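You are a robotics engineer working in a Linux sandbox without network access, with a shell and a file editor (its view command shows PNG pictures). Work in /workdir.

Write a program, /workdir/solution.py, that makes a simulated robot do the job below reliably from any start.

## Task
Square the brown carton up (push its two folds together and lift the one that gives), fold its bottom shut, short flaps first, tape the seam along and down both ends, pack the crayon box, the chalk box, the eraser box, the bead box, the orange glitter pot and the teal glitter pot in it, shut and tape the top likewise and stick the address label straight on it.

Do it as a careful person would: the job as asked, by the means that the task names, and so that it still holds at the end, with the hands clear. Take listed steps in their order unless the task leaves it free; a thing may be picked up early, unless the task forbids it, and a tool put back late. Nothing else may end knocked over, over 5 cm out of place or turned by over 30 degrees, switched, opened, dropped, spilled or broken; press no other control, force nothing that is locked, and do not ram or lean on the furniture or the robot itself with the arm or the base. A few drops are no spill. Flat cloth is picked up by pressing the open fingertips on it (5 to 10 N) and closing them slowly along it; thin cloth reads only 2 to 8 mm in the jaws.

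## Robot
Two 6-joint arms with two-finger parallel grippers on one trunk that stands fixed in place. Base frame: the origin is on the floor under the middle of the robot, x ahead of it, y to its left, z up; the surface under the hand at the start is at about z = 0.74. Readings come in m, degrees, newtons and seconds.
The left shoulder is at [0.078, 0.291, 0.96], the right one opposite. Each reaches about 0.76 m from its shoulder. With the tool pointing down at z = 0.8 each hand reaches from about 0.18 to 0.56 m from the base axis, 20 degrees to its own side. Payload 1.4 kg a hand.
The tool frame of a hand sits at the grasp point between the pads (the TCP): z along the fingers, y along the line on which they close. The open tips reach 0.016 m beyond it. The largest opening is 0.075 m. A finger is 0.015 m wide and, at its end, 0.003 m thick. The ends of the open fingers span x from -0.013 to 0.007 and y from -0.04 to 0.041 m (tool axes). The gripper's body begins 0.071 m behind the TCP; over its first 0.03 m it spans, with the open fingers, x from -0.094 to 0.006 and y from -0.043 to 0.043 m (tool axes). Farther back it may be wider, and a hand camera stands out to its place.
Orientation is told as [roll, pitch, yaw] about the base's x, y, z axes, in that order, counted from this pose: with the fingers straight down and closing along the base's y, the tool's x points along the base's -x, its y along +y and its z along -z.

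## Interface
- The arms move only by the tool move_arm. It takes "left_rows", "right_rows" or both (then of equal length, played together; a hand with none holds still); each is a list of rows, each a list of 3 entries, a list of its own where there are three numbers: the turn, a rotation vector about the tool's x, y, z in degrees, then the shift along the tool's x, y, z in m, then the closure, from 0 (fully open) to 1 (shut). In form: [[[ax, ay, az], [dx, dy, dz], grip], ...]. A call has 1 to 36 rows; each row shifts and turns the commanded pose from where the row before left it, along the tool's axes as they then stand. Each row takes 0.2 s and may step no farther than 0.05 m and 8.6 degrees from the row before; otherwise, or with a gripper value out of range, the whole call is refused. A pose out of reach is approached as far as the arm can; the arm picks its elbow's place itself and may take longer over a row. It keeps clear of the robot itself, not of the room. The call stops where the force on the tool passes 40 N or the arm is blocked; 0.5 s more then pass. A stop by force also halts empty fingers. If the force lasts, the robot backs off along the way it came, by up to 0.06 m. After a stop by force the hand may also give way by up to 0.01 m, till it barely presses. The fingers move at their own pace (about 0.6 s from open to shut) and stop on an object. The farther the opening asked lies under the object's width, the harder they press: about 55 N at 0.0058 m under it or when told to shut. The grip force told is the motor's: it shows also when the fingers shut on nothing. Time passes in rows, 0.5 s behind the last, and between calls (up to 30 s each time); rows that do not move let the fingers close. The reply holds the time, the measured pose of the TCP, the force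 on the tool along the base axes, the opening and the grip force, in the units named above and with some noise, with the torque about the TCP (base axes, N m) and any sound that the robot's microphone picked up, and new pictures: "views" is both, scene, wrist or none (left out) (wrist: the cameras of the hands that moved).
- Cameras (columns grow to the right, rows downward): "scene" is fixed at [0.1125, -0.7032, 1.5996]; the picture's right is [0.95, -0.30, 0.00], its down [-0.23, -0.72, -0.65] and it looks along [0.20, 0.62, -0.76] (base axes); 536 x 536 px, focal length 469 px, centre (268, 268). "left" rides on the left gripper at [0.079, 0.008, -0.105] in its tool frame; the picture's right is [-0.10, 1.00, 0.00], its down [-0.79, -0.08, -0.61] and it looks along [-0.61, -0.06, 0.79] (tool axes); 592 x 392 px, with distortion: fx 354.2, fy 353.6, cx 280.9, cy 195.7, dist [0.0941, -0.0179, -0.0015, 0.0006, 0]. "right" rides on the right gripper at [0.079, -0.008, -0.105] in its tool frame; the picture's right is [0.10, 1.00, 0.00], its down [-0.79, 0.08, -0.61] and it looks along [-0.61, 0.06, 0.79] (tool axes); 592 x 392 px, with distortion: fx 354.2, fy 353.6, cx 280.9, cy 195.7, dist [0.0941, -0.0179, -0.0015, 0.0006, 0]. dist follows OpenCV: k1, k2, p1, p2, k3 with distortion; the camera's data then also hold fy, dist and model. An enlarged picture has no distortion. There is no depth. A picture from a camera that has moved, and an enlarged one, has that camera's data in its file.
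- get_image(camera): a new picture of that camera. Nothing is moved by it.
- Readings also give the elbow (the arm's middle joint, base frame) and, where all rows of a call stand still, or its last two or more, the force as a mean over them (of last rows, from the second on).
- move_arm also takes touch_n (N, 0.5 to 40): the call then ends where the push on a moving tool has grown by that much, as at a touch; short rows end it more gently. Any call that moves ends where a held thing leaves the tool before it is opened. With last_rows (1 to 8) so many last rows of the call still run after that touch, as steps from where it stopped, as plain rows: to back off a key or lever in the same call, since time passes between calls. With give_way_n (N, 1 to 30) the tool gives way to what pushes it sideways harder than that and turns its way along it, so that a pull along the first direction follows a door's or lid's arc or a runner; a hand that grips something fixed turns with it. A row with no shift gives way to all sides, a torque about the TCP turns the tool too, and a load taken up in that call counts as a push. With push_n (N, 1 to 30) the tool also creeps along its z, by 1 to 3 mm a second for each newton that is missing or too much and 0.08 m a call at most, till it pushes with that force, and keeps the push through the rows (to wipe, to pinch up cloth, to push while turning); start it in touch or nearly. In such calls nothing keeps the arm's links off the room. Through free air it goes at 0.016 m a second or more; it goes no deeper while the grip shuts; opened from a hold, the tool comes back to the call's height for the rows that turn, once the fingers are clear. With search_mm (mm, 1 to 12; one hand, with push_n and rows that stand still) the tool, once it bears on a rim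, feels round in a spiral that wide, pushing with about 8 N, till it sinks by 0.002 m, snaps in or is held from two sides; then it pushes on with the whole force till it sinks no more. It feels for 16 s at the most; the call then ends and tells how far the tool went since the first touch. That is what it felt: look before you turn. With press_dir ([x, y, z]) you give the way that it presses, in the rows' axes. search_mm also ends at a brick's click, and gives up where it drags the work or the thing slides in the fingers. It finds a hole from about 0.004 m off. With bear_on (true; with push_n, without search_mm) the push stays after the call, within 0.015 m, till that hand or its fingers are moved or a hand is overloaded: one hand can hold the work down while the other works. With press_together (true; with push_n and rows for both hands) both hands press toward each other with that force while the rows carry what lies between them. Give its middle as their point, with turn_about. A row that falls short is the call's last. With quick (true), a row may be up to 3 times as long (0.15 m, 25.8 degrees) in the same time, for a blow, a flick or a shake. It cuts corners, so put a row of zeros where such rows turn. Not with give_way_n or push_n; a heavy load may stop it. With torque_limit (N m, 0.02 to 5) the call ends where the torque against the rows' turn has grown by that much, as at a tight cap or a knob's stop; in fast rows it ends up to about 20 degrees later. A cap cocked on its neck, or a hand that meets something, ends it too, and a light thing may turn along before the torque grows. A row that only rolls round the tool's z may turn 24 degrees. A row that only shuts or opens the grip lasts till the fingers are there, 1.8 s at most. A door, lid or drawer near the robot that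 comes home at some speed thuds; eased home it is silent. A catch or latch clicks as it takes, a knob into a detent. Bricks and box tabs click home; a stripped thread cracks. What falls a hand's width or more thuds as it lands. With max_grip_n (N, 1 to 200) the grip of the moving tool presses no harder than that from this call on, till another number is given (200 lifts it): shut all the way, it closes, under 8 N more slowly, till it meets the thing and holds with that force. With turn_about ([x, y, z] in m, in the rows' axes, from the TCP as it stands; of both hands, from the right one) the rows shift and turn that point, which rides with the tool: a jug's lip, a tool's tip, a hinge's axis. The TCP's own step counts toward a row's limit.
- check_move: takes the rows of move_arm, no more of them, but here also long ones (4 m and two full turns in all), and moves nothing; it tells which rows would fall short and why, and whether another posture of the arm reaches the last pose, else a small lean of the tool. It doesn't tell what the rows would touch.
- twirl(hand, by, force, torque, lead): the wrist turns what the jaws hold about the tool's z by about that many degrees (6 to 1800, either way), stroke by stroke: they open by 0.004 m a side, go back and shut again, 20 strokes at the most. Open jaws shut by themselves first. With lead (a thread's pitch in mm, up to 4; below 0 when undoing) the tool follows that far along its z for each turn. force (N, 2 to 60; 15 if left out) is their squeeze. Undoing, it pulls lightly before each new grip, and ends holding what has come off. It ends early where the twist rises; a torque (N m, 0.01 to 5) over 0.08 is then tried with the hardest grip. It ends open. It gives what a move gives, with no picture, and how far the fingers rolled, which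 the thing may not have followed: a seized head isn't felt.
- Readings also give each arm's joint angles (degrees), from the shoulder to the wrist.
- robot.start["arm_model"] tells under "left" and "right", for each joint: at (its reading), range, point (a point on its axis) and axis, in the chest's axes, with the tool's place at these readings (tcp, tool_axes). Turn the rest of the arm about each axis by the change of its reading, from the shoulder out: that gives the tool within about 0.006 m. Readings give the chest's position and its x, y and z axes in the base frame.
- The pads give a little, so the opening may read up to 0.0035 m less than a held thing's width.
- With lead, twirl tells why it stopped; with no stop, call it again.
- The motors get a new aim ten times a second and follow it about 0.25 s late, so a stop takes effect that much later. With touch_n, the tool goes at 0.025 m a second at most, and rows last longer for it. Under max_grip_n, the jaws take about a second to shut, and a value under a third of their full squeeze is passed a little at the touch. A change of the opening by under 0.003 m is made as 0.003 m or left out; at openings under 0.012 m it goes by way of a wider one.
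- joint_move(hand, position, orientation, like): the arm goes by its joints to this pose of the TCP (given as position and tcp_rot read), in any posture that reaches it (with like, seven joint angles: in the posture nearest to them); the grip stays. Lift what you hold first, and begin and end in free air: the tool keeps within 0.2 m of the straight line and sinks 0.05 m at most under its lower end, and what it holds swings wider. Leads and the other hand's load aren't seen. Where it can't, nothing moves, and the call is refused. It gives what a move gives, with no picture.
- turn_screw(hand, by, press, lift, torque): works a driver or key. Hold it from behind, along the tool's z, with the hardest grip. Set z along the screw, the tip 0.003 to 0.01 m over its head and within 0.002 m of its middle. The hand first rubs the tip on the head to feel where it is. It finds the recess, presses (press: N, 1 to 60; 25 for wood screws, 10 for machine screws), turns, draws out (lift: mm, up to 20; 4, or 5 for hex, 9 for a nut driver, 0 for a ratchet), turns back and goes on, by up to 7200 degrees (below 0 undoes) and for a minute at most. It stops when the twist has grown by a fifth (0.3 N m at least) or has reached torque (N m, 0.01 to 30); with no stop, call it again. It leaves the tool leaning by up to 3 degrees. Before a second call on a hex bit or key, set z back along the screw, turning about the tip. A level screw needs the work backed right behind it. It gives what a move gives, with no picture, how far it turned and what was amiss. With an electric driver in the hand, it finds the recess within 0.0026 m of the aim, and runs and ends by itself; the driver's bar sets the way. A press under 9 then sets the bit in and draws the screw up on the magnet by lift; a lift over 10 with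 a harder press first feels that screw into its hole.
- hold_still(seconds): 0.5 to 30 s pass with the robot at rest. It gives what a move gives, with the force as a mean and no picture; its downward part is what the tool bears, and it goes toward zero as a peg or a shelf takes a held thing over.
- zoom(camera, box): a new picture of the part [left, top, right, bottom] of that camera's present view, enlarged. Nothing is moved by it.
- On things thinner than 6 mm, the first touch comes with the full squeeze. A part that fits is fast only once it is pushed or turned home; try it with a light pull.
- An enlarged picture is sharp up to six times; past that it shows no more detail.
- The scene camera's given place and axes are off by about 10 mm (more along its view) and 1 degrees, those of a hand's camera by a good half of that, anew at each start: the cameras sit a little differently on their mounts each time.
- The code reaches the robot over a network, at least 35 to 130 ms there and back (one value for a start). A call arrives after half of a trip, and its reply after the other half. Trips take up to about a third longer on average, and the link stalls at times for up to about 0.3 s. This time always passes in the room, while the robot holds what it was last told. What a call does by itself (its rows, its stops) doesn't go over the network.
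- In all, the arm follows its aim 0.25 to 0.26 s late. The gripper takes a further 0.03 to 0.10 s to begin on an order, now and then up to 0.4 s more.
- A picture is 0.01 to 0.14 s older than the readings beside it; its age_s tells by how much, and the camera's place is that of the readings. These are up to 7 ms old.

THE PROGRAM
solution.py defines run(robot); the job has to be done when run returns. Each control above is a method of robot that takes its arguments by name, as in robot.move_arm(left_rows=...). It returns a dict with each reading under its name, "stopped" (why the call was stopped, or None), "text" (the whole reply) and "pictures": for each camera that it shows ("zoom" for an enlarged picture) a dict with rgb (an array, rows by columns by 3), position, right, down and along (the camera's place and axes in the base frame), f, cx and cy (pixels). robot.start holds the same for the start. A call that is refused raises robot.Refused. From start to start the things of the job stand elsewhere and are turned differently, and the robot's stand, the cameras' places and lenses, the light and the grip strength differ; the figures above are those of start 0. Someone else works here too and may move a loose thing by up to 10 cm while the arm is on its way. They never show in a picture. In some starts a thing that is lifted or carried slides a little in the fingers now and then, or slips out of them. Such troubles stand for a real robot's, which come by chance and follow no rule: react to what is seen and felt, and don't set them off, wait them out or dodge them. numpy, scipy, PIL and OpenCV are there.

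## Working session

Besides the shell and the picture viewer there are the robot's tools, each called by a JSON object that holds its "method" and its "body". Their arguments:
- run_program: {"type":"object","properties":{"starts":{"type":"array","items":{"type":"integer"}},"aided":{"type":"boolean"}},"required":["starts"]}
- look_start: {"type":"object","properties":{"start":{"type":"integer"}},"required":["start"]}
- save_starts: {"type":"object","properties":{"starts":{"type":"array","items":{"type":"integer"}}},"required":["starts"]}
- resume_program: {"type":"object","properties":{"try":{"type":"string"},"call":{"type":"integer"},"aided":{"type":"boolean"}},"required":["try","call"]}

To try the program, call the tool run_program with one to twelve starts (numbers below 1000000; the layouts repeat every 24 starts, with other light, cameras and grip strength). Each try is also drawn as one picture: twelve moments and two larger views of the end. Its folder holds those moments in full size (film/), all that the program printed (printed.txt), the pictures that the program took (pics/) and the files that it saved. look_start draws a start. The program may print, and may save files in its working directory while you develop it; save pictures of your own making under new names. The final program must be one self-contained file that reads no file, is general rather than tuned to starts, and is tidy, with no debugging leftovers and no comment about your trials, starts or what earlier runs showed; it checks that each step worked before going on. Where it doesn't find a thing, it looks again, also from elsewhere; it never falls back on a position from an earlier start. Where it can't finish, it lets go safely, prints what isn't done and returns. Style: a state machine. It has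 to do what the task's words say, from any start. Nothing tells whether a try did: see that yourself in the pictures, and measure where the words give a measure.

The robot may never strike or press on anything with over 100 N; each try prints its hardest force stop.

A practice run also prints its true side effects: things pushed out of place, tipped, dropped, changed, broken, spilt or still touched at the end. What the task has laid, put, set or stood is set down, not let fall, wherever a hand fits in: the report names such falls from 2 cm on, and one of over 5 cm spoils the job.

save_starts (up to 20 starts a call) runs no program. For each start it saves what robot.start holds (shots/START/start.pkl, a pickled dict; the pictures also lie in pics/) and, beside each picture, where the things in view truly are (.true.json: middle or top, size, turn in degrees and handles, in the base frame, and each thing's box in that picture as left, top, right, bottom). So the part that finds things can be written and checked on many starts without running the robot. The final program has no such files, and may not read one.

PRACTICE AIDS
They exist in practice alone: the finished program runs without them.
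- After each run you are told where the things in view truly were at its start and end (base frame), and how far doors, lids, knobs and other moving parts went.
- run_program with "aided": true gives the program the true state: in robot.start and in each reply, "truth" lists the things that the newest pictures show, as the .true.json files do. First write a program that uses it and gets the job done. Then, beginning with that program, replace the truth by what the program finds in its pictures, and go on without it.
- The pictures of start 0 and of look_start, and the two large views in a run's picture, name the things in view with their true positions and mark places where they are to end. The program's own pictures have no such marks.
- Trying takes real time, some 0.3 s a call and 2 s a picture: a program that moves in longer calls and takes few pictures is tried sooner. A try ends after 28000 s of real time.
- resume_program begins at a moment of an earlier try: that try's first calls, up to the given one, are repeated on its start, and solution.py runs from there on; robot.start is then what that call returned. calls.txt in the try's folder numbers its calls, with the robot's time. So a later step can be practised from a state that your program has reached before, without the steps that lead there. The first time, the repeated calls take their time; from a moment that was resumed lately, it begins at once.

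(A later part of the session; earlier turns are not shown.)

```bash
cd /workdir; diff tmp/src_before_144/g2_flaps.py src/g2_flaps.py; cat src/g3_tape.py
```

```text
8c8
< Key = namedtuple("Key", "angle lean width radius centred", defaults=(False,))
---
> Key = namedtuple("Key", "angle lean width radius centred aside", defaults=(False, 0.0))
20c20
<     point = carton.flap_frame(side, 1, key.angle) @ vec(-SKIN, along, key.radius)
---
>     point = carton.flap_frame(side, 1, key.angle) @ vec(-SKIN, along + key.aside, key.radius)
165c165
<         keys = pinch_keys(start, *np.maximum((15, 33, 52, pinned), start)) + [clear_of(pinned, .02)]
---
>         keys = pinch_keys(start, *np.maximum((15, 33, 52, pinned), start)) + [Key(pinned, pinned, .02, .05, True, -.035)]
173c173
<         span = [pose for pose, _ in spanning(carton, 30)]
---
>         span, body.right.presses_at = [pose for pose, _ in spanning(carton, 30)], TIP
177c177
<                           [[carton.flap(LEFT, 1, angle)] for angle in (pinned - 9, pinned - 5, 90)], partners, upright=600)
---
>                           [[carton.flap(LEFT, 1, angle)] for angle in (pinned - 9, pinned - 5, 90)], partners, 600, -13 * Z)


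# ---------------------------------------------------------------- the tape gun
#
# The gun's frame: x toward its nose, z up from the plate that it lies on. To tape, the hand must hold the
# handle with its camera toward the nose, which the wrist only manages once the gun has been laid askew.

ROLLER, ROLLER_RADIUS = vec(.143, -.05, .029), .012
GUN_BALLS = vec((.137, -.051, .014, .014), (.137, -.051, .042, .014), (.105, -.035, .028, .028), (.032, .009, .028, .056),
                (-.06, -.017, .029, .016), (-.1, -.017, .029, .016), (-.142, -.017, .029, .016))
GUN_FEET = vec((-.03, -.02, 0), (.05, .03, 0), (.06, -.04, 0))
LEG = .042


def gun_grip(tilt, turn=0):
    return tip_at(vec(-.055, -.017, .005), rot(Y, -tilt) @ rot(Z, turn) @ DOWN)


REVERSED = gun_grip(10, 180)


def gun_room(gun, obstacles):
    return min((distance_to(box, gun @ GUN_BALLS[:, :3]) - GUN_BALLS[:, 3]).min() for box in obstacles)


def grip_rooms(body, places, grips, obstacles=()):
    """For each place of the gun, the least room that the hand has for taking it in these grips."""
    return body.easiest("right", [[(place @ grip).shifted(up * Z) for grip in grips for up in (0, .07)] for place in places],
                        obstacles, width=.05)


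def plain_grip(body, gun):
    """The most upright grip that reaches the gun where it lies."""
    grips = [gun_grip(tilt) for tilt in (10, 16, 22, 28)]
    return max(grips, key=lambda grip: min(grip_rooms(body, [gun], [grip])[0], 8))


def gun_rest(body, grip, obstacles, on_table):
    """A free place where the gun can be laid down in this grip and taken up in the reversed one."""
    places = [level(x, y, TABLE, yaw) for x in np.arange(.21, .6, .015) for y in np.arange(-.63, -.1, .015)
              for yaw in (*range(-100, -20, 5), *range(20, 111, 5))]
    places = [place for place in places if on_table(place @ GUN_FEET).min() > .005]
    places = [place for place, room in zip(places, grip_rooms(body, places, [grip, REVERSED])) if room > 6]
    balls = np.array([place @ GUN_BALLS[:, :3] for place in places])
    gaps = np.min([(distance_to(box, balls) - GUN_BALLS[:, 3]).min(1) for box in obstacles], 0)
    rooms = grip_rooms(body, places, [grip, REVERSED], obstacles)
    footing = np.array([min(on_table(place @ GUN_FEET).min(), .04) for place in places])
    best = np.argmax(np.minimum(1000 * gaps, 30) + np.minimum(rooms, 20) + 250 * footing - 30 * ((gaps < .008) | (rooms < 6)))
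    log("  gun rest", places[best].p, round(places[best].yaw), round(1000 * gaps[best]), round(rooms[best]), round(1000 * footing[best]))
    return places[best]


def over_gun(body, gun, grip):
    body.approach("right", (gun @ grip).shifted(.07 * Z), closure(.05), 0)


def holds_gun(body):
    return .014 < body.right.width < .028


def take_gun(body, gun, grip):
    """From above the gun, take it up; tell whether the jaws hold its handle."""
    pose, arm = gun @ grip, body.right
    body.move(right=pose.shifted(.025 * Z))
    body.settle("right")
    body.move(right=pose, speed=.05)
    body.settle("right", tries=1)
    body.move(right=[1, 1, 1, 1], max_grip_n=200); arms("gun", ["right"])
    if not holds_gun(body):
        body.move(right=[closure(.05)] * 3 + [pose.shifted(.07 * Z)])
        return False
    del body.things["gun"]
    arm.carry(arm.pose.inverse() @ gun, GUN_BALLS, 4.3, vec(.02, 0, .028))
    body.move(right=pose.shifted(.07 * Z), speed=.08)
    return holds_gun(body)


def lay_gun(body, gun):
    arm = body.right
    pose = gun @ arm.held.inverse()
    body.travel("right", pose.shifted(.07 * Z))
    body.move(right=pose.shifted(.015 * Z), speed=.1)
    body.settle("right")
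    body.move(right=pose, speed=.04)
    arm.carry()
    body.move(right=[pose] + [closure(.05)] * 3 + [pose.shifted(.07 * Z)], speed=.1)


class Taping:
    """The gun's way over a shut carton. In the seam's frame x runs from the far end to the near end and z is
    the height over the lid; the gun leans into the way that it goes."""

    def __init__(self, body, carton):
        self.body, self.arm = body, body.right
        self.seam = carton.pose @ level(0, 0, HINGE_HEIGHT[LEFT] + SKIN, 180)
        self.trim = np.zeros(3)
        self.arm.presses_at = self.arm.held @ ROLLER

    def pose(self, x, z, lean):
        R = np.column_stack([-sin(lean) * X - cos(lean) * Z, sin(lean) * Z - cos(lean) * X, Y])
        return self.seam @ Pose(vec(x, 0, z) + self.trim - R @ ROLLER, R) @ self.arm.held.inverse()

    @property
    def roller(self):
        return self.seam.local(self.arm.pose @ self.arm.presses_at)

    def roll(self, x, z, lean, push_x=0.0, push_z=0.0):
        """Go to a place, pressing. What the soft arm falls short of it across the push is added next time."""
        push = vec(push_x, 0, push_z)
        self.body.move(right=(self.pose(x, z, lean), self.seam.R @ push), speed=.05)
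        short = vec(x, 0, z) - self.roller
        self.trim = np.clip(self.trim + .6 * (short - dot(short, unit(push)) * unit(push)), -.025, .025)
        log("  #%d" % self.body.robot.calls, ints(vec(1000 * x, 1000 * z, lean, push_x, push_z)), ints(1000 * self.roller), "trim", ints(1000 * self.trim))
        if abs(self.roller[0]) < END - .005 and self.roller[2] < -.005:
            raise Trouble("the carton has given way to the gun")

    def begin(self):
        """Up the far wall, over its edge and on until the roller holds both flaps.

        The soft arm springs ahead from the edge. So the push turns downward as soon as the roller is up on it."""
        wall = -END - ROLLER_RADIUS
        self.body.approach("right", self.pose(wall - .03, -LEG, -15), None, 0)
        self.body.move(right=self.pose(wall - .014, -LEG, -15), speed=.05)
        self.body.settle("right")
        self.trim[2], self.body.heard = .008, ""
        self.roll(wall, -LEG, -15, 3)
        wall = self.roller[0]
        for z in (-LEG, -.031, -.022, -.015):
            self.roll(wall, z, -15, 5)
        if "rip" not in self.body.heard:
            raise Trouble("the tape does not unwind")
        climbed = rounded = 0
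        while True:
            x, _, z = self.roller
            wall = x if z < -.004 else wall
            if x > wall + .014:
                break
            if climbed + rounded > 24:
                raise Trouble("the roller does not get over the edge")
            if z < (0 if rounded else .004):
                self.roll(wall, min(.003 * climbed - .011, z + .012), -15, 2)
                climbed += 1
            else:
                self.trim[::2] = 0
                self.roll(x + .003, max(z, .004), -15, min(2 + .4 * rounded, 6), -1 - .2 * rounded)
                rounded += 1
        self.trim[::2] = 0
        for x in np.linspace(max(x - .008, wall + .02), -.02, 5):
            self.roll(x, ROLLER_RADIUS, 25 + 250 * x, 0, -6)
            if self.roller[2] < -.005:
                raise Trouble("the roller has not got over the edge")

    def finish(self):
        """Along the seam, over the near edge and down the wall; then tip the blade into the tape."""
        for x in (.01, .045, .075, END - .01):
            self.roll(x, ROLLER_RADIUS, 25 + 250 * x, 0, -6)
        top = self.roller[2]
        for _ in range(12):
            x, _, z = self.roller
            if z < top - ROLLER_RADIUS - .005:
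                break
            round_edge = np.degrees(np.arccos(np.clip(1 - (top - z - .002) / ROLLER_RADIUS, 0, 1)))
            ahead = min(round_edge + 20, 90)
            self.roll(x + .007 * cos(ahead), z - .007 * sin(ahead), 52, -3 * sin(round_edge), -3 * cos(round_edge))
        wall, self.trim[0] = self.roller[0], 0
        for z in (-.015, -.03, -LEG):
            self.roll(wall, min(z, self.roller[2]), 52, -9)
        for lean in (38, 25):
            self.roll(wall, -LEG, lean, -7)
        self.body.move(right=[(self.pose(wall + .035, -.04, 25), FREE), self.pose(wall + .04, .05, 25)], speed=.08)

    def hold_down(self, carton):
        """Move the left hand from the seam to the left flap, to hold the carton against the gun."""
        ways = stack([self.pose(*key) for key in ((-.02, .012, 20), (.04, .012, 35), (.09, .012, 48), (.12, .01, 52), (.12, -LEG, 52))])
        put_finger(self.body, "left", [self.seam @ vec(0, -.06, .002)], carton, 18, self.arm.angles(ways))
```

```bash
cd /workdir; python3 - <<'E'
exec(open('dev/ed.py').read())
sub('g2_flaps','''        start, pinned = min(carton.upper[LEFT], 52), 75 if carton.lower == OPEN else 69
        keys = pinch_keys(start, *np.maximum((15, 33, 52, pinned), start)) + [Key(pinned, pinned, .02, .05, True, -.035)]
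''','''        start = min(carton.upper[LEFT], 52)
        pinned, away = (75, Key(75, 75, .02, .05, True, -.035)) if carton.lower == OPEN else (69, clear_of(69, .02))
        keys = pinch_keys(start, *np.maximum((15, 33, 52, pinned), start)) + [away]
''')
E
cat src/*.py > tmp/lib.py; cd dev; cat > t200.py <<'E'
from off import *
import lib
job=pickle.load(open('/workdir/tmp/job2_label.pkl','rb')); body=job.body
label=job.eyes.places['feeder'].shifted(.075*Z); carton=job.carton
print(label.p,label.yaw, {k:(v.pose.p.round(3)) for k,v in body.things.items()})
L=object.__new__(Labelling); L.body,L.label,L.carton=body,label,carton
others = [TABLE_TOP] + [thing for name, thing in body.things.items() if name not in ("carton", "feeder")]
at_feeder = [(pitch, twist) for pitch in (0, 10, 20, 30, 40) for twist in (0, 10, 20, 30, 38)]
at_lid = [(turn, pitch, twist) for turn in (0, 180) for pitch in (20, 30, 40) for twist in (0, 10, 20, 28)]
for pinch in [(bearing, flip) for bearing in range(-100, 101, 10) for flip in (1, -1)]:
    picks = body.easiest("right", [L.drawing(pinch, *bend) for bend in at_feeder], others + [carton.hull], width=.02, touched=[feeder_under(label)])
    lays = body.easiest("right", [[L.choose(pinch, *bend).pose(LAYING[0], .012), L.pose(LAYING[-1]), L.off(.03)] for bend in at_lid], others + [feeder_under(label)], width=.01, touched=[carton.hull])
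    if picks.max()>-15:
        print(pinch, at_feeder[picks.argmax()], round(picks.max()), at_lid[lays.argmax()], round(lays.max()))
        if picks.max()>-8: why(body,'right',L.drawing(pinch,*at_feeder[picks.argmax()]),others+[carton.hull,STAND],.02)
E
python3 t200.py; grep -h "  label" ../tmp/dry[0-9]*.txt | cut -c1-80
```

```text
[ 0.281 -0.347  0.815] 8.999999999990925 {'card': array([0.808, 0.064, 0.844]), 'carton': array([ 0.47 , -0.05 ,  0.788]), 'feeder': array([ 0.298, -0.344,  0.78 ]), 'gun': array([ 0.39, -0.51,  0.77])}
(-100, 1) (20, 20) -9 (180, 20, 28) 14
(-100, -1) (40, 38) -7 (180, 20, 20) -6
    j(28,60,101,83,124,25):5 o3 b6 3 | j(24,57,108,77,127,23):11 o0 b8 21 | j(25,52,115,76,126,23):12 o4 b40 25 | j(24,37,112,94,127,23):-6 o4 b9 56
(-90, 1) (20, 20) -11 (180, 20, 28) 21
(-80, 1) (30, 0) -8 (180, 20, 28) 30
(-70, 1) (30, 0) -15 (180, 40, 28) 37
(-50, -1) (0, 38) -13 (180, 40, 0) -52
(-40, 1) (10, 20) -14 (180, 40, 28) 24
(-40, -1) (30, 38) -9 (180, 20, 0) -29
(-30, 1) (0, 38) -13 (180, 40, 28) 8
(-30, -1) (40, 38) -10 (180, 30, 0) -15
(0, 1) (40, 0) -9 (0, 40, 0) -60
(40, -1) (30, 38) -13 (0, 40, 28) 30
(50, -1) (30, 38) -14 (0, 40, 28) 22
(60, 1) (0, 20) -10 (0, 40, 28) 10
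(60, -1) (30, 10) -12 (0, 40, 28) 15
(70, 1) (0, 38) -4 (0, 40, 28) 10
    j(-57,37,113,70,51,-71):18 o4 b40 36 | j(-52,34,119,65,48,-66):23 o4 b40 7 | j(-56,31,121,69,51,-70):19 o4 b40 10 | j(-53,18,112,88,49,-67):-0 o4 b40 36
(70, -1) (30, 20) -12 (0, 40, 28) 10
(80, 1) (0, 38) -4 (0, 40, 28) 13
    j(-51,41,107,75,57,-68):13 o2 b24 37 | j(-47,37,114,70,54,-64):18 o4 b40 20 | j(-50,34,116,73,56,-67):15 o4 b40 23 | j(-47,22,107,92,54,-65):-4 o4 b40 53
(80, -1) (30, 30) -15 (0, 40, 28) 8
(90, 1) (0, 38) -7 (0, 40, 28) 17
    j(-45,45,100,79,62,-65):9 o2 b25 32 | j(-42,41,108,74,59,-63):14 o4 b40 31 | j(-44,37,111,76,61,-65):12 o4 b40 33 | j(-42,27,102,95,60,-63):-7 o4 b9 67
(90, -1) (20, 38) -14 (0, 40, 28) 7
(100, 1) (0, 38) -11 (0, 20, 20) 13
(100, -1) (0, 38) -15 (0, 40, 28) 9
  label (np.float64(194.0281914391433), (50, 1), (20, 20), (0, 30, 28))
  label (np.float64(38.40479473339615), (-60, 1), (40, 10), (180, 30, 10))
  label (np.float64(105.42873485278973), (-60, 1), (40, 38), (180, 30, 10))
  label (np.float64(19.0), (-40, 1), (30, 10), (180, 40, 0))
  label (np.float64(114.43768414953314), (60, 1), (20, 20), (0, 40, 28))
  label (np.float64(93.66113223343848), (30, -1), (10, 38), (0, 20, 0))
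  label (np.float64(14.86439217819953), (10, -1), (30, 0), (0, 30, 0))
  label (np.float64(60.624528133376735), (30, -1), (40, 0), (0, 20, 0))
  label (np.float64(34.38746230275191), (20, -1), (10, 38), (0, 30, 0))
  label (np.float64(39.62663242570281), (-70, 1), (40, 10), (180, 30, 10))
  label (np.float64(89.14291079316234), (90, 1), (0, 38), (0, 30, 20))
  label (np.float64(113.10997671999226), (50, 1), (30, 10), (0, 30, 28))
  label (np.float64(26.0), (-40, 1), (40, 10), (180, 40, 0))
  label (np.float64(114.05839045315145), (50, 1), (20, 20), (0, 30, 28))
  label (np.float64(23.834026411108937), (20, -1), (40, 0), (0, 30, 0))
  label (np.float64(120.47931521300153), (40, 1), (30, 10), (0, 20, 28))
  label (np.float64(32.0), (-40, 1), (40, 20), (180, 40, 0))
  label (np.float64(54.830918769139046), (30, -1), (10, 38), (0, 20, 0))
  label (np.float64(121.47931521300153), (40, 1), (20, 20), (0, 20, 28))
  label (np.float64(118.22771257586572), (-80, 1), (0, 10), (180, 40, 0))
  label (np.float64(101.8789495472932), (-50, 1), (40, 38), (180, 40, 0))
  label (np.float64(21.845037396292504), (20, -1), (40, 0), (0, 30, 0))
  label (np.float64(148.39889911756666), (-70, 1), (0, 20), (180, 30, 10))
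```

```bash
cd /workdir; python3 - <<'E'
exec(open('dev/ed.py').read())
sub('g6_label','''        return [self.label @ on.shifted(by) for by in
                (-.03 * unit(on.R[:, 2] * vec(1, 1, 0)), 0, vec(-.02, 0, .015), vec(-.005, 0, .11))]
''','''        *way, up = [self.label @ on.shifted(by) for by in
                    (-.03 * unit(on.R[:, 2] * vec(1, 1, 0)), 0, vec(-.02, 0, .015), vec(-.005, 0, .11))]
        return way + [up.turned(rot(np.cross(up.p - self.body.right.foot, Z), 12), up @ TIP)]
''')
sub('d_body','''        """Push a thing through poses with a fingertip of each hand, ever harder while they lag."""
        forces = np.zeros((2, 1))
''','''        """Push a thing through poses with a fingertip of each hand, ever harder while they lag."""
        forces = np.full((2, 1), 1.5)
''')
sub('d_body','''            if k < 0 and lags.sum() < .004:
                return
            forces = (forces + 90 * lags[:, None]).clip(0, 7)''','''            if k < 0 and lags.sum() < .002:
                return
            forces = (forces + 130 * lags[:, None]).clip(0, 8)''')
E
cat src/*.py > tmp/lib.py; cd dev; python3 t200.py | cut -c1-170 | grep -v "^    j" | awk '{print}' | head -30; cd ..; W=150 bash dev/r.sh runs/146_start76 2>/dev/null | grep -i shove | head -30; ls runs | tail -5
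```

```text
[ 0.281 -0.347  0.815] 8.999999999990925 {'card': array([0.808, 0.064, 0.844]), 'carton': array([ 0.47 , -0.05 ,  0.788]), 'feeder': array([ 0.298, -0.344,  0.78 ]), 'gun
(-100, 1) (20, 20) -9 (180, 20, 28) 14
(-100, -1) (40, 30) -13 (180, 20, 20) -6
(-90, 1) (40, 0) -13 (180, 20, 28) 21
(-40, 1) (10, 20) -14 (180, 40, 28) 24
(-40, -1) (30, 38) -8 (180, 20, 0) -29
(-30, 1) (0, 38) -13 (180, 40, 28) 8
(-30, -1) (40, 38) -10 (180, 30, 0) -15
(50, -1) (30, 38) -14 (0, 40, 28) 22
(60, 1) (0, 20) -9 (0, 40, 28) 10
(60, -1) (30, 0) -11 (0, 40, 28) 15
(70, 1) (40, 38) 0 (0, 40, 28) 10
(70, -1) (30, 10) -11 (0, 40, 28) 10
(80, 1) (0, 38) 2 (0, 40, 28) 13
(80, -1) (30, 20) -12 (0, 40, 28) 8
(90, 1) (0, 38) -1 (0, 40, 28) 17
(90, -1) (20, 38) -8 (0, 40, 28) 7
(100, 1) (0, 38) -4 (0, 20, 20) 13
(100, -1) (10, 38) -8 (0, 40, 28) 9
140_start95
143_start12
144_start82
145_start90
146_start76
```

```bash
cd /workdir/dev; cat >> t200.py <<'E'
print()
for pinch in [(70,1),(80,1),(90,1),(-100,1),(-90,1),(-80,1)]:
    ways=[L.drawing(pinch, *bend) for bend in at_feeder]
    e=body.ease("right", stack([p for w in ways for p in w]), others + [carton.hull], width=.02, touched=[feeder_under(label)]).reshape(len(ways),-1)
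    for k in np.argsort(-e[:,:3].min(1))[:2]:
        print(pinch,at_feeder[k],e[k].round()); why(body,'right',ways[k],[feeder_under(label),STAND]+others,.02)
E
python3 t200.py | sed -n '/^$/,$p' | cut -c1-200
```

```text
(70, 1) (0, 30) [10.  4.  7. -2.]
    j(-58,46,107,78,50,-74):10 o0 b18 18 | j(-54,42,113,73,47,-71):15 o0 b20 0 | j(-57,39,115,76,49,-74):12 o1 b40 18 | j(-56,19,114,90,45,-79):-2 o1 b40 20
(70, 1) (10, 30) [10.  2.  5. -1.]
    j(-55,46,105,78,53,-63):10 o0 b18 17 | j(-51,42,112,72,50,-60):16 o0 b20 -0 | j(-54,39,114,75,53,-63):13 o1 b40 16 | j(-53,19,112,89,48,-67):-1 o1 b40 35
(80, 1) (0, 38) [13.  9. 12.  2.]
    j(-51,41,107,75,57,-68):13 o0 b18 12 | j(-47,37,114,70,54,-64):18 o0 b20 -1 | j(-50,34,116,73,56,-67):15 o1 b40 23 | j(-49,14,113,86,52,-70):2 o1 b40 43
(80, 1) (20, 38) [9. 9. 7. 0.]
    j(-44,47,98,79,64,-49):9 o0 b18 6 | j(-41,43,106,74,62,-47):14 o0 b20 -5 | j(-44,39,109,76,64,-49):12 o0 b22 17 | j(-43,19,107,88,60,-51):0 o1 b19 66
(90, 1) (0, 38) [ 9. 14. 12. -1.]
    j(-45,45,100,79,62,-65):9 o0 b18 5 | j(-42,41,108,74,59,-63):14 o0 b20 -3 | j(-44,37,111,76,61,-65):12 o0 b20 19 | j(-43,17,108,89,58,-67):-1 o1 b40 60
(90, 1) (10, 38) [ 5. 10.  9. -2.]
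    j(-42,49,95,83,65,-57):5 o0 b18 2 | j(-39,45,104,77,63,-55):11 o0 b20 -5 | j(-42,41,107,79,65,-57):9 o0 b22 15 | j(-41,21,105,90,62,-58):-2 o1 b9 67
(-100, 1) (30, 10) [-6. -7. -7. -9.]
    j(50,59,121,85,124,-124):-6 o1 b33 -14 | j(46,58,127,80,129,-125):-7 o1 b33 -16 | j(49,53,132,79,125,-125):-7 o1 b33 -36 | j(48,34,134,97,128,-113):-9 o1 b33 -23
(-100, 1) (40, 0) [ -8.  -7.  -7. -12.]
    j(54,68,119,91,126,-126):-8 o1 b33 -25 | j(49,67,124,86,131,-125):-7 o1 b33 -24 | j(53,64,130,84,127,-125):-7 o1 b33 -44 | j(50,44,134,100,129,-112):-12 o1 b33 -30
(-90, 1) (20, 20) [ -8. -11.  -9. -27.]
    j(53,42,134,69,125,-126):-8 o1 b33 -30 | j(47,39,140,64,131,-129):-11 o1 b33 -29 | j(51,35,144,66,127,-127):-9 o1 b33 -49 | j(52,15,142,89,131,-115):-1 o1 b33 -16
(-90, 1) (30, 10) [-10. -12. -10. -32.]
    j(56,52,130,76,127,-128):-10 o1 b33 -34 | j(50,50,135,71,133,-130):-12 o1 b33 -32 | j(54,46,140,71,128,-128):-10 o1 b33 -51 | j(53,27,141,93,131,-115):-5 o1 b8 -22
(-80, 1) (30, 0) [ -7.  -8.  -7. -43.]
    j(66,55,137,70,130,-125):-7 o1 b7 -62 | j(59,55,142,65,138,-126):-8 o1 b7 -53 | j(65,51,146,65,132,-125):-7 o1 b7 -73 | j(62,32,148,88,136,-110):-0 o1 b8 -64
(-80, 1) (10, 30) [ -6. -14.  -9. -29.]
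    j(59,25,150,53,127,-124):-6 o1 b37 -57 | j(50,21,155,46,133,-132):-14 o1 b37 -49 | j(56,16,158,53,129,-127):-9 o1 b33 -65 | j(58,-4,151,82,135,-114):4 o1 b33 -18
```

```bash
cd /workdir; sed -i 's/self.body.right.foot, Z), 12), up @ TIP/self.body.right.foot, Z), 18), up @ TIP/' src/g6_label.py; cat src/*.py > tmp/lib.py; cd dev; cat > t201.py <<'E'
from off import *
import lib,sys
for n in map(int,sys.argv[1:]):
    job=pickle.load(open('/workdir/tmp/job%d_label.pkl'%n,'rb')); body=job.body
    lib.log=lambda *a: print(n, round(a[1][0]), a[1][1:], end=' ')
    label=job.eyes.places['feeder'].shifted(.075*Z)
    try:
        L=Labelling(body,label,job.carton)
        others = [TABLE_TOP] + [thing for name, thing in body.things.items() if name not in ("carton", "feeder")]
        print(label.p[:2].round(2), round(label.yaw), body.ease("right", stack(L.way), others+[job.carton.hull], width=.02, touched=[feeder_under(label)]).round())
    except Trouble as e: print(n,e)
E
(python3 t201.py $(seq 0 11) > ../tmp/a.txt &  python3 t201.py $(seq 12 23) > ../tmp/b.txt; wait); cat ../tmp/a.txt ../tmp/b.txt
```

```text
0 199 ((50, 1), (30, 20), (0, 30, 28)) [ 0.41 -0.49] -13 [21. 22. 24. 17.]
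1 51 ((-40, 1), (40, 30), (180, 40, 0)) [ 0.48 -0.48] 4 [11. 14. 15. 12.]
2 208 ((80, 1), (0, 38), (0, 40, 28)) [ 0.28 -0.35] 9 [13.  9. 12.  4.]
3 33 ((-40, 1), (40, 20), (180, 40, 0)) [ 0.55 -0.38] 25 [15. 22. 19. 13.]
4 48 ((40, -1), (10, 38), (0, 30, 0)) [ 0.37 -0.47] 19 [13. 10. 14. 13.]
5 122 ((50, 1), (10, 30), (0, 30, 28)) [ 0.47 -0.36] 16 [17. 19. 20. 13.]
6 124 ((80, 1), (0, 38), (0, 40, 28)) [ 0.38 -0.38] 0 [12. 17. 16. 11.]
7 102 ((-50, 1), (40, 38), (180, 40, 0)) [ 0.46 -0.42] 20 [ 7. 12. 13.  9.]
8 46 ((20, -1), (40, 0), (0, 30, 0)) [ 0.52 -0.42] -10 [13. 17. 14.  9.]
9 122 ((-80, 1), (0, 20), (180, 40, 0)) [ 0.34 -0.39] -18 [9. 6. 8. 4.]
10 105 ((-60, 1), (40, 38), (180, 30, 10)) [ 0.41 -0.51] 12 [ 7. 13. 13.  9.]
11 19 ((-40, 1), (30, 10), (180, 40, 0)) [ 0.61 -0.52] 29 [15. 23. 35. 29.]
12 113 ((80, 1), (0, 30), (0, 40, 28)) [ 0.42 -0.32] 0 [11. 13. 17. 12.]
13 56 ((30, -1), (10, 38), (0, 20, 0)) [ 0.4  -0.46] 25 [12.  9. 13. 16.]
14 15 ((10, -1), (30, 0), (0, 30, 0)) [ 0.58 -0.41] 1 [15. 17. 16. 17.]
15 108 ((80, 1), (0, 30), (0, 40, 28)) [ 0.47 -0.45] -20 [13. 13. 20. 14.]
16 32 ((30, -1), (10, 38), (0, 20, 0)) [ 0.31 -0.52] 8 [19. 14. 19. 16.]
17 49 ((-50, 1), (40, 30), (180, 40, 0)) [ 0.52 -0.38] 25 [14. 17. 19. 14.]
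18 89 ((90, 1), (0, 38), (0, 30, 20)) [ 0.45 -0.36] -32 [26. 14. 25. 18.]
19 117 ((80, 1), (0, 38), (0, 40, 28)) [ 0.44 -0.43] -14 [16. 17. 22. 21.]
20 32 ((-40, 1), (40, 20), (180, 40, 0)) [ 0.55 -0.35] 16 [14. 17. 18. 15.]
21 119 ((50, 1), (30, 20), (0, 30, 28)) [ 0.44 -0.42] -4 [24. 22. 23. 16.]
22 51 ((20, -1), (40, 0), (0, 30, 0)) [ 0.48 -0.51] -23 [12. 17. 13.  9.]
23 116 ((50, 1), (30, 10), (0, 30, 28)) [ 0.44 -0.36] 9 [13. 18. 18. 12.]
```

```bash
cd /workdir; cat src/g7_see.py
```

```text
# ---------------------------------------------------------------- finding things
#
# A thing is found by painting its outline over a picture and moving it until it covers its own colours.

def tint(own, otherwise=0.3, background=is_table):
    """Evidence for a thing in each pixel: 1 for its own colour, -1 for the background's."""
    return lambda rgb: np.where(own(rgb), 1, np.where(background(rgb), -1, otherwise)).astype(np.float32)


def hued(hues, saturations, values=(45, 999)):
    return lambda rgb: coloured(rgb, hues, saturations, values)


def is_bright_green(rgb):
    return coloured(rgb, (105, 160), (.28, 1)) & (rgb[..., 1] - (rgb[..., 0] + rgb[..., 2]) / 2 > 41)


def is_orange(rgb):
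    return coloured(rgb, (14, 35), (.57, 1), (150, 999)) | coloured(rgb, (14, 27), (.46, 1), (170, 999))


def is_yellow(rgb):
    return coloured(rgb, (41, 70), (.38, 1), (45, 999)) | coloured(rgb, (45, 62), (.3, 1), (160, 999))


def is_white(rgb):
    return coloured(rgb, (0, 360), (0, .2), (135, 999)) & ~is_table(rgb)


def drum(x, y, radius, low, high):
    return np.array([vec(x + radius * cos(a), y + radius * sin(a), z) for a in range(0, 360, 20) for z in (low, high)])


def brick(low, high, frame=BASE):
    return corners_of(block(frame, low, high))


# A look has layers, each a tint and the convex parts that have it, and the ways that the thing may be turned.
Look = namedtuple("Look", "layers yaws")
COLOURS = {"crayon box": is_yellow, "chalk box": is_bright_green,
           "eraser box": hued((250, 285), (.2, 1)), "bead box": hued((318, 352), (.14, .6)),
           "orange glitter pot": is_orange, "teal glitter pot": hued((174, 196), (.38, 1))}
CARD_FACE = Pose(np.zeros(3), rot(Y, 25))
LOOKS = {name: Look([(tint(COLOURS[name]), [drum(0, 0, good.size[0] / 2, 0, good.size[2]) if is_round(good) else rim(good)])],
                    [0] if is_round(good) else range(0, 180, 10)) for name, good in GOODS.items()}
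LOOKS["gun"] = Look([(tint(hued((348, 372), (.42, 1)), -.6),
                      [drum(.032, .009, .034, .052, .056), brick((-.153, -.028, .013), (-.028, -.006, .045))])], range(0, 360, 8))
LOOKS["feeder"] = Look([(tint(hued((190, 260), (.08, .6), (10, 130)), 0), [brick((-.031, -.058, 0), (.083, .058, .072))]),
                        (tint(is_white, -.6), [brick((*-LABEL / 2, .075), (*LABEL / 2, .075))])], range(0, 360, 10))
LOOKS["card"] = Look([(tint(is_white, .5), [brick((0, -.21, 0), (.003, .21, .297), CARD_FACE)])], range(-40, 41, 10))
BROWN = hued((14, 50), (.24, .9), (25, 999))
BOARD, LABELLED_BOARD = tint(BROWN, -.1, lambda rgb: is_table(rgb) | is_white(rgb)), tint(BROWN, 0)

Fit = namedtuple("Fit", "found own contrast seen")
UNSEEN = Fit(None, 0.0, 0.0, 0.0)


def merit(fit):
    return fit.own * fit.contrast


class View:
    """A picture redrawn round a point, as evidence for the layers of a look."""

    SIZE = 200

    def __init__(self, camera, middle, radius, tints):
        away = middle - camera.pose.p
        self.pose = Pose(camera.pose.p, axes(away, x=camera.pose.R[:, 0]))
        self.f = self.SIZE / 2 * np.sqrt(max(dot(away, away) / radius ** 2 - 1, .7))
        across = (np.arange(self.SIZE) - (self.SIZE - 1) / 2) / self.f
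        spots = self.pose @ np.stack(np.broadcast_arrays(across, across[:, None], 1.0), -1)
        self.rgb, self.seen = camera.colours(spots)
        self.evidence = [test(self.rgb) * self.seen for test in tints]

    def project(self, points):
        local = self.pose.local(points)
        return local[..., :2] * (self.f / np.maximum(local[..., 2:], .02)) + (self.SIZE - 1) / 2

    def masks(self, layers):
        picture = np.zeros((self.SIZE, self.SIZE), np.uint8)
        for number, parts in enumerate(layers, 1):
            for part in parts:
                cv2.fillConvexPoly(picture, cv2.convexHull((16 * self.project(part) + .5).astype(np.int32)), number, shift=4)
        return [(picture == number + 1).view(np.uint8) for number in range(len(layers))]

    def score(self, layers):
        return sum(cv2.mean(evidence, mask)[0] * cv2.countNonZero(mask)
                   for evidence, mask in zip(self.evidence, self.masks(layers)))

    def evidence_round(self, layers):
        """For the last layer: the evidence within its outline and round it, and how much of it is seen."""
        mask = self.masks(layers)[-1]
        ring = cv2.dilate(mask, np.ones((17, 17), np.uint8)) > cv2.dilate(mask, np.ones((5, 5), np.uint8))
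        within = self.evidence[-1][(mask > 0) & self.seen]
        return within, self.evidence[-1][ring & self.seen], len(within) / max(mask.sum(), 1)


def judged(views, found, layers):
    within, ring, seen = zip(*(view.evidence_round(layers) for view in views))
    within, ring = np.concatenate(within), np.concatenate(ring)
    if min(len(within), len(ring)) < 20:
        return UNSEEN
    return Fit(found, (within == 1).mean(), within.mean() - ring.mean(), sum(seen))


def search(score, spread, rounds=20):
    """The numbers with the highest score, sought at random in a cloud that narrows round the best ones."""
    random, size = np.random.default_rng(0), 12 + 4 * len(spread)
    weights = np.log(size // 4 + .5) - np.log(np.arange(1, size // 4 + 1))
    weights /= weights.sum()
    best, cloud = np.zeros(len(spread)), np.diag(np.square(spread) + 1e-14)
    for _ in range(rounds):
        steps = random.normal(size=(size, len(spread))) @ np.linalg.cholesky(cloud).T
        good = steps[np.argsort([-score(best + step) for step in steps])[:len(weights)]]
        best, cloud = best + weights @ good, .5 * cloud + .5 * good.T @ (good * weights[:, None])
    return best


def layers_at(look, place):
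    return [[place @ part for part in parts] for _, parts in look.layers]


def views_of(cameras, points, margin, tints):
    middle = (points.min(0) + points.max(0)) / 2
    return [View(camera, middle, np.linalg.norm(points - middle, axis=1).max() + margin, tints) for camera in cameras]


def locate(cameras, look, place, spread=.01, turns=(0,)):
    """Where a thing lies that is near a place, turned from it by about one of these angles."""
    anchor = place @ look.layers[0][1][0].mean(0)
    starts = [place.turned(rot(Z, turn), anchor) for turn in turns]
    points = np.vstack([part for start in starts for parts in layers_at(look, start) for part in parts])
    views = views_of(cameras, points, .01 + 2 * spread, [test for test, _ in look.layers])

    def score(place):
        return sum(view.score(layers_at(look, place)) for view in views)

    def varied(x):
        return start.turned(rot(Z, x[2]), anchor).shifted(vec(x[0], x[1], 0))

    start = max(starts, key=score)
    found = varied(search(lambda x: score(varied(x)), (spread, spread, 8.0 * (len(look.yaws) > 1))))
    return judged(views, found, layers_at(look, found))


def spot(camera, look):
    """The likeliest place of a thing anywhere in a picture."""
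    test, (part, *_) = look.layers[0]
    anchor, step = part.mean(0), .002
    size = np.sqrt(part[:, :2].var(0).mean())
    points = grid((.1, -.75), (1.05, .75), step, TABLE + (part[:, 2].max() + anchor[2]) / 2)
    colours, seen = camera.colours(points)
    own = cv2.resize(((test(colours) == 1) & seen).astype(np.float32), None, fx=.5, fy=.5, interpolation=cv2.INTER_AREA)
    points = points[:2 * own.shape[0]:2, :2 * own.shape[1]:2]
    density = cv2.GaussianBlur(own, (0, 0), .35 * size / step) - cv2.GaussianBlur(own, (0, 0), size / step)
    fits = []
    for _ in range(3):
        at = points[np.unravel_index(density.argmax(), density.shape)]
        density[np.linalg.norm(points - at, axis=-1) < 2 * size] = 0
        fit = locate([camera], look, level(*(at - anchor)[:2], TABLE, 0), size / 3, look.yaws)
        fits.append(fit if fit is UNSEEN else locate([camera], look, fit.found, size / 6, (0, 90)[:1 + (len(look.yaws) == 18)]))
    return max(fits, key=lambda fit: merit(fit) * min(fit.seen / .4, 1))


def table_top(camera):
    """The corners of what a picture shows of the table. Each edge is where most rows of its green end."""
    points = grid((.1, -.9), (1.3, .9), .005, TABLE)
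    colours, seen = camera.colours(points)
    green = is_table(colours) & seen
    shade = np.log((colours + 5) / np.median(colours[green], 0))
    pieces, _ = ndimage.label(ndimage.binary_opening(green & (np.ptp(shade, axis=-1) < .16), iterations=3))
    sizes = np.bincount(pieces.ravel())
    green = (pieces > 0) & (sizes[pieces] > sizes[1:].max() / 5)
    x, y = (np.where(green, points[..., k], np.nan) for k in range(2))
    x, y = x[:, green.any(0)], y[green.any(1)]
    (near, far), (right, left) = ((np.percentile(np.nanmin(side, k), 25), np.percentile(np.nanmax(side, k), 75))
                                  for k, side in enumerate((x, y)))
    return vec((near, right), (far, right), (far, left), (near, left))


def grounded(carton):
    return carton._replace(pose=carton.pose.shifted((TABLE - panel_corners(carton)[..., 2].min()) * Z))


def panel_corners(carton):
    return np.array([corners_of(panel) for panel in carton.panels])


def open_edges(carton, eye):
    """Points on the edges of the upper flaps and on the corners of the walls, their directions,
    which of them lie on a cut edge that shows the board's flutes, and which are in sight."""
    panels = carton.panels
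    frames, halves = stack([panel.pose for panel in panels]), np.array([panel.half for panel in panels])
    along = np.linspace(-.85, .85, 6)
    spots = vec(*[(0, t, 1) for t in np.linspace(-.9, .9, 20)], *[(0, s, t) for s in (1, -1) for t in along])
    points = frames.p[:8, None] + np.einsum("nij,nkj->nki", frames.R[:8], spots * halves[:8, None])
    directions = np.where(spots[:, 2:] == 1, frames.R[:8, None, :, 1], frames.R[:8, None, :, 2])
    points, directions = points.reshape(-1, 3), directions.reshape(-1, 3)
    start, end = (np.einsum("nji,nkj->nki", frames.R, p - frames.p[:, None]) for p in (points, eye[None]))
    part = start[..., :1] / (start[..., :1] - end[..., :1] + 1e-9)
    crossed = (np.abs(start + part * (end - start))[..., 1:] < halves[:, None, 1:]).all(-1)
    cut = np.outer(np.arange(8) > 3, spots[:, 2] == 1).ravel()
    return points, directions, cut, ~(crossed & (np.abs(start[..., 0]) > .005) & (part[..., 0] > 0)).any(0)


def locate_carton(cameras, carton, spread=.012, turn=6.0, shear=0.0, bend=(6.0,) * 4, board=BOARD):
    """The carton as it stands or lies, from a guess and how far its place, corner and upper flaps may be off."""
    views = views_of(cameras, panel_corners(carton).reshape(-1, 3), .015 + 2 * spread, [board])
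    slopes = [np.dstack(np.gradient(cv2.GaussianBlur(np.log(view.rgb.sum(-1) + 30), (0, 0), .9))[::-1]) * view.seen[..., None]
              for view in views]
    spreads = vec(spread, spread, turn, shear, *bend)

    def varied(x):
        pose = carton.pose.turned(rot(Z, x[2]), carton.pose.p).shifted(vec(x[0], x[1], 0))
        corner = np.clip(carton.corner + np.clip(x[3], -55, 55), 2, 178)
        return grounded(Carton(pose, corner, tuple(np.clip(carton.upper + x[4:], -40, 100).round(2)), carton.lower))

    def score(x, sharp=0.0):
        guess = varied(x)
        total = sum(view.score([panel_corners(guess)]) for view in views) - 12 * np.sum(np.log1p((x / (spreads + 1e-6)) ** 2 / 2))
        for view, slope in zip(views, slopes) if sharp else ():
            points, directions, cut, shown = open_edges(guess, view.pose.p)
            pixels = view.project(points)
            along = unit(view.project(points + .01 * directions) - pixels)
            there = cv2.remap(slope, pixels[None].astype(np.float32), None, cv2.INTER_LINEAR)[0]
            step, flutes = np.abs(dot(there, along[:, ::-1] * vec(-1, 1))), np.abs(dot(there, along)) * cut
            total += sharp * (np.minimum(step / .06, 1) + 1.5 * np.minimum(flutes / .04, 1)) @ shown
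        return total

    x = search(score, spreads, 16)
    for _ in range(3):
        before = x
        for side in np.argsort(bend)[::-1][:np.count_nonzero(bend)]:
            changes = [change for change in np.arange(-25, 101, 2.5) - carton.upper[side] if abs(change) <= 4 * bend[side]]
            x = max((x + (change - x[4 + side]) * np.eye(8)[4 + side] for change in changes), key=lambda x: score(x, 6))
        settled = np.abs(x - before).max() < 12
        fine = np.minimum(spreads, vec(.002, .002, 1, 1.5, 3, 3, 3, 3) * (1 if settled else 4))
        x = x + search(lambda step: score(x + step, 6), fine, 12)
        if settled:
            break
    rivals = [varied(x)] + [varied(x)._replace(upper=SHUT)] * (min(bend) > 20)
    return max((judged(views, rival, [panel_corners(rival)]) for rival in rivals), key=merit)


def across_the_seam(camera, carton, points):
    """Colours at points of the carton's seam (middle row) and on bare board to both sides, and which are seen."""
    return camera.colours(carton.pose @ (points + vec(-.052, 0, .052)[:, None, None] * Y))


def tape_on_lid(camera, carton):
    """The part of the seam that shows tape, which from above is less blue than the board."""
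    points = vec(*[(x, y, HINGE_HEIGHT[LEFT] + SKIN) for x in np.linspace(-.095, .095, 20) for y in (-.006, .006)])
    colours, seen = across_the_seam(camera, carton, points)
    blue = colours[..., 2] / (colours[..., 0] + 1)
    beside = np.where(seen, blue, 9)[::2].min(0)
    seen = seen[1] & (beside < 9)
    return (blue[1] < beside - .09)[seen].mean() if seen.mean() > .3 else np.nan


def tape_on_end(camera, carton, end):
    """The same for an end wall, where the tape has another hue than the board, or gleams."""
    points = vec(*[(end * END, y, HINGE_HEIGHT[LEFT] - z) for y in np.linspace(-.012, .012, 5) for z in (.012, .017, .022)])
    colours, seen = across_the_seam(camera, carton, points)
    shades, seen = np.log(colours + 5), seen.all(0)
    red, green, blue = (shades[1] - shades[::2].mean(0)).T
    unlike = np.abs(green - red) / .05 + np.abs(blue - red) / .2 + red.clip(0) / .15
    return (unlike > 1.5)[seen].mean() if seen.mean() > .3 else np.nan


def is_sure(fit, seen=.5):
    return fit.own > .15 and fit.contrast > .8 and fit.seen > seen


def outline_of(name, place):
    """The block that the arms keep away from."""
    if name in GOODS:
        return solid(GOODS[name], place)
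    return {"gun": block(place, (-.155, -.065, 0), (.155, .065, .06)), "feeder": block(place, (-.057, -.066, 0), (.091, .066, .08)),
            "card": block(place @ CARD_FACE, (0, -.21, 0), (.15, .21, .3))}[name]


class Eyes:
    """Knows where the things lie, and looks for them again when asked."""

    LOOKOUTS = (("left", .45, .35), ("right", .45, -.35), ("left", .6, .15), ("right", .6, -.1), ("left", .35, .1))

    def __init__(self, body):
        self.body, self.places, self.table = body, {}, None

    def on_table(self, points):
        """How far points lie within the table's edges."""
        return inside(self.table, points)

    def note(self, name, place):
        self.places[name], self.body.things[name] = place, outline_of(name, place)
        return place

    def beside_carton(self, name, camera):
        """The picture, with what the carton may hide of one of the goods marked as unseen."""
        carton = self.body.things.get("carton")
        if name in GOODS and isinstance(carton, Carton):
            camera = camera.placed(camera.pose)
            camera.clear = camera.clear.copy()
            points = panel_corners(carton).reshape(-1, 3)
            if camera.pose.local(points)[:, 2].min() > .03:
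                cv2.fillConvexPoly(camera.clear, cv2.convexHull(camera.project(points).astype(np.int32)), 0)
        return camera

    def overviews(self):
        """Pictures of the table: from the scene camera, and then from hands that are free to look round."""
        body = self.body
        body.park(*body.idle)
        camera = body.overview()
        if self.table is None:
            self.table = table_top(camera)
        yield camera.confine(self.table)
        for hand, x, y in self.LOOKOUTS:
            if hand in body.idle:
                camera = body.view(hand, vec(x, y, TABLE), .4)
                body.park(hand)
                yield camera.confine(self.table)

    def seek(self, *names):
        """Look for things all over the table; give the names of those that were not found."""
        missing = list(names)
        for camera in self.overviews():
            for name in list(missing):
                fit = spot(self.beside_carton(name, camera), LOOKS[name]); seen(name, fit, [camera])
                if is_sure(fit, .4):
                    self.note(name, fit.found)
                    missing.remove(name)
            if not missing:
                break
        return missing

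    def find(self, name):
        if self.seek(name):
            raise Trouble(f"the {name} is not to be seen")
        return self.places[name]

    def confirm(self, name, hand):
        """Whether a hand's camera, or else the scene camera, shows the thing about where it was; notes just where."""
        was, cameras = self.places[name], [self.body.picture(hand)]
        if name in GOODS:
            cameras.append(self.beside_carton(name, self.body.look(was.p, .12)))
        fit = locate(cameras, LOOKS[name], was, .006); seen(name, fit, cameras)
        if is_sure(fit, .2):
            return near(self.note(name, fit.found), was, .012, 8)
        self.find(name)
        return False

    def gone(self, name, hand):
        """Whether bare table shows where one of the goods has just been seen."""
        layers = layers_at(LOOKS[name], self.places[name])
        cameras = [self.body.picture(hand), self.beside_carton(name, self.body.look(self.places[name].p, .12))]
        views = views_of(cameras, layers[0][0], .01, [LOOKS[name].layers[0][0]])
        within = np.concatenate([view.evidence_round(layers)[0] for view in views]); log("   gone?", len(within), np.round((within == -1).sum() / max(len(within), 1), 2))
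        return (within == -1).sum() > .35 * len(within) + 50

    def flat(self, guess=None):
        """The frame of the flat carton: near a guess, or anywhere on the table."""
        body = self.body
        flat = guess and flat_from_edges([body.look(guess.p, .28)], guess)
        for camera in () if flat else self.overviews():
            flat = spot_flat(camera)
            close = flat and (body.look(flat.p, .28) if near(camera.pose, body.scene.pose, .1, 10) else camera)
            flat = flat and facing_of_flat(close, flat)
            flat = flat and (flat_from_edges([close], flat) or flat)
            if flat:
                break
        if not flat:
            raise Trouble("the flat carton is not to be seen")
        body.things["carton"] = moved(FLAT, flat); seen("flat", flat, [])
        return flat

    def glance(self, guess, hand, **doubt):
        """The carton as the scene camera and a hand's camera show it just now; the guess if they do not."""
        cameras = [self.body.picture(hand), self.body.look(guess.pose.p + .03 * Z, .26)]
        fit = locate_carton(cameras, guess, spread=.011, turn=4, **doubt); seen("carton", fit, cameras, guess, doubt)
        self.body.things["carton"] = fit.found if fit.own > .6 and fit.contrast > 1.2 else guess
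        return self.body.things["carton"]

    def carton(self, guesses, views=1, **doubt):
        """The carton as it is now, from the best of these guesses and at least so many views; None if it is like none."""
        body, guess = self.body, guesses[0]
        points = panel_corners(guess).reshape(-1, 3)
        body.things["carton"] = guess
        body.unblock(points)
        cameras = [body.look(points.mean(0), .26)]
        for hand in [None] + body.idle[::-1]:
            if hand:
                cameras.append(body.view(hand, guess.pose.p, .38, guess.pose.R @ vec(-SIDE[hand], 0, 1)))
                body.park(hand)
            if len(cameras) < min(views, 1 + len(body.idle)):
                continue
            fit = max((locate_carton(cameras, other, **doubt) for other in guesses), key=merit); seen("carton", fit, cameras, guess, doubt)
            if fit.own > .62 and fit.contrast > 1.35 and fit.seen > .55:
                body.things["carton"] = fit.found
                return fit.found
        return None

    def tape_missing(self, carton):
        """Whether the seam or an end wall is seen to lack tape."""
        body = self.body
        parts = [tape_on_lid(body.look(carton.pose.p + .04 * Z, .15), carton)]
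        for hand, end in zip(HANDS, (-1, 1)):
            camera = body.view(hand, carton.pose @ vec(end * END, 0, .025), .24, carton.pose.R @ vec(end, 0, .5)); keep(camera, "tape_" + hand); dump(camera, "tape_" + hand, carton=carton)
            parts.append(tape_on_end(camera, carton, end))
            body.park(hand)
        log("  tape seen", np.round(parts, 2))
        return (np.array(parts) < (.92, .4, .4)).any()

    def in_carton(self, name, carton):
        """Whether the left hand's camera, from over the carton, shows one of the goods in it."""
        good, camera = GOODS[name], self.body.picture("left"); keep(camera, "in_" + name)
        colours, seen = camera.colours(carton.pose @ grid((-.1, -.07), (.1, .07), .003, FLOOR + good.goes_to[2] + good.size[2])); log("   in carton", (COLOURS[name](colours) & seen).sum(), seen.mean().round(2))
        return (COLOURS[name](colours) & seen).sum() > 8

    def label(self, place, slope=0.0):
        """The label near its place on the lid, sloping down to it by this much; None if it is not there."""
        sheet = brick((-LABEL[0], -LABEL[1] / 2, 0), (0, LABEL[1] / 2, 0), Pose(LABEL[0] / 2 * X, rot(Y, slope)))
        cameras = [self.body.look(place.p, .15)]
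        for last in (False, True):
            if last:
                cameras.append(self.body.view("left", place.p, .3))
            fit = locate(cameras, Look([(tint(is_white, -.6), [sheet])], (0, 180)), place, .012); seen("label", fit, cameras, place)
            if fit.own > .5 and fit.seen > (.3 if last else .55):
                return fit.found
        return None

    def posture(self, guess):
        """The carton as it stands while it is being turned over. Its outline is the same either way up."""
        body = self.body
        body.park(*HANDS)
        cameras = [body.look(guess.pose.p, .32)]
        for hand in HANDS:
            cameras.append(body.view(hand, guess.pose.p, .42, vec(-.5, SIDE[hand], .8)))
            body.park(hand)
        for spread, turn in ((.02, 8), (.06, 25)):
            fits = [locate_carton(cameras, carton, spread, turn, bend=(0,) * 4) for carton in postures(guess)[:2]]; [seen("carton", fit, cameras, guess, {}) for fit in fits]
            fit = max(fits, key=merit)
            if fit.own > .85 and fit.contrast > 1.4 and abs(merit(fits[0]) - merit(fits[1])) > .15:
                upright = fit is fits[0] and not tape_on_lid(cameras[0], fit.found) > .5; log("  tape on lid", tape_on_lid(cameras[0], fit.found))
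                body.things["carton"] = postures(fit.found)[2] if upright else fit.found
                return body.things["carton"]
        raise Trouble("the carton is not as expected")
```

```bash
cd /workdir; bash dev/b.sh dev/y1.py; python3 -c "import ast;ast.parse(open('solution.py').read())"
```

```text
(no output)
```

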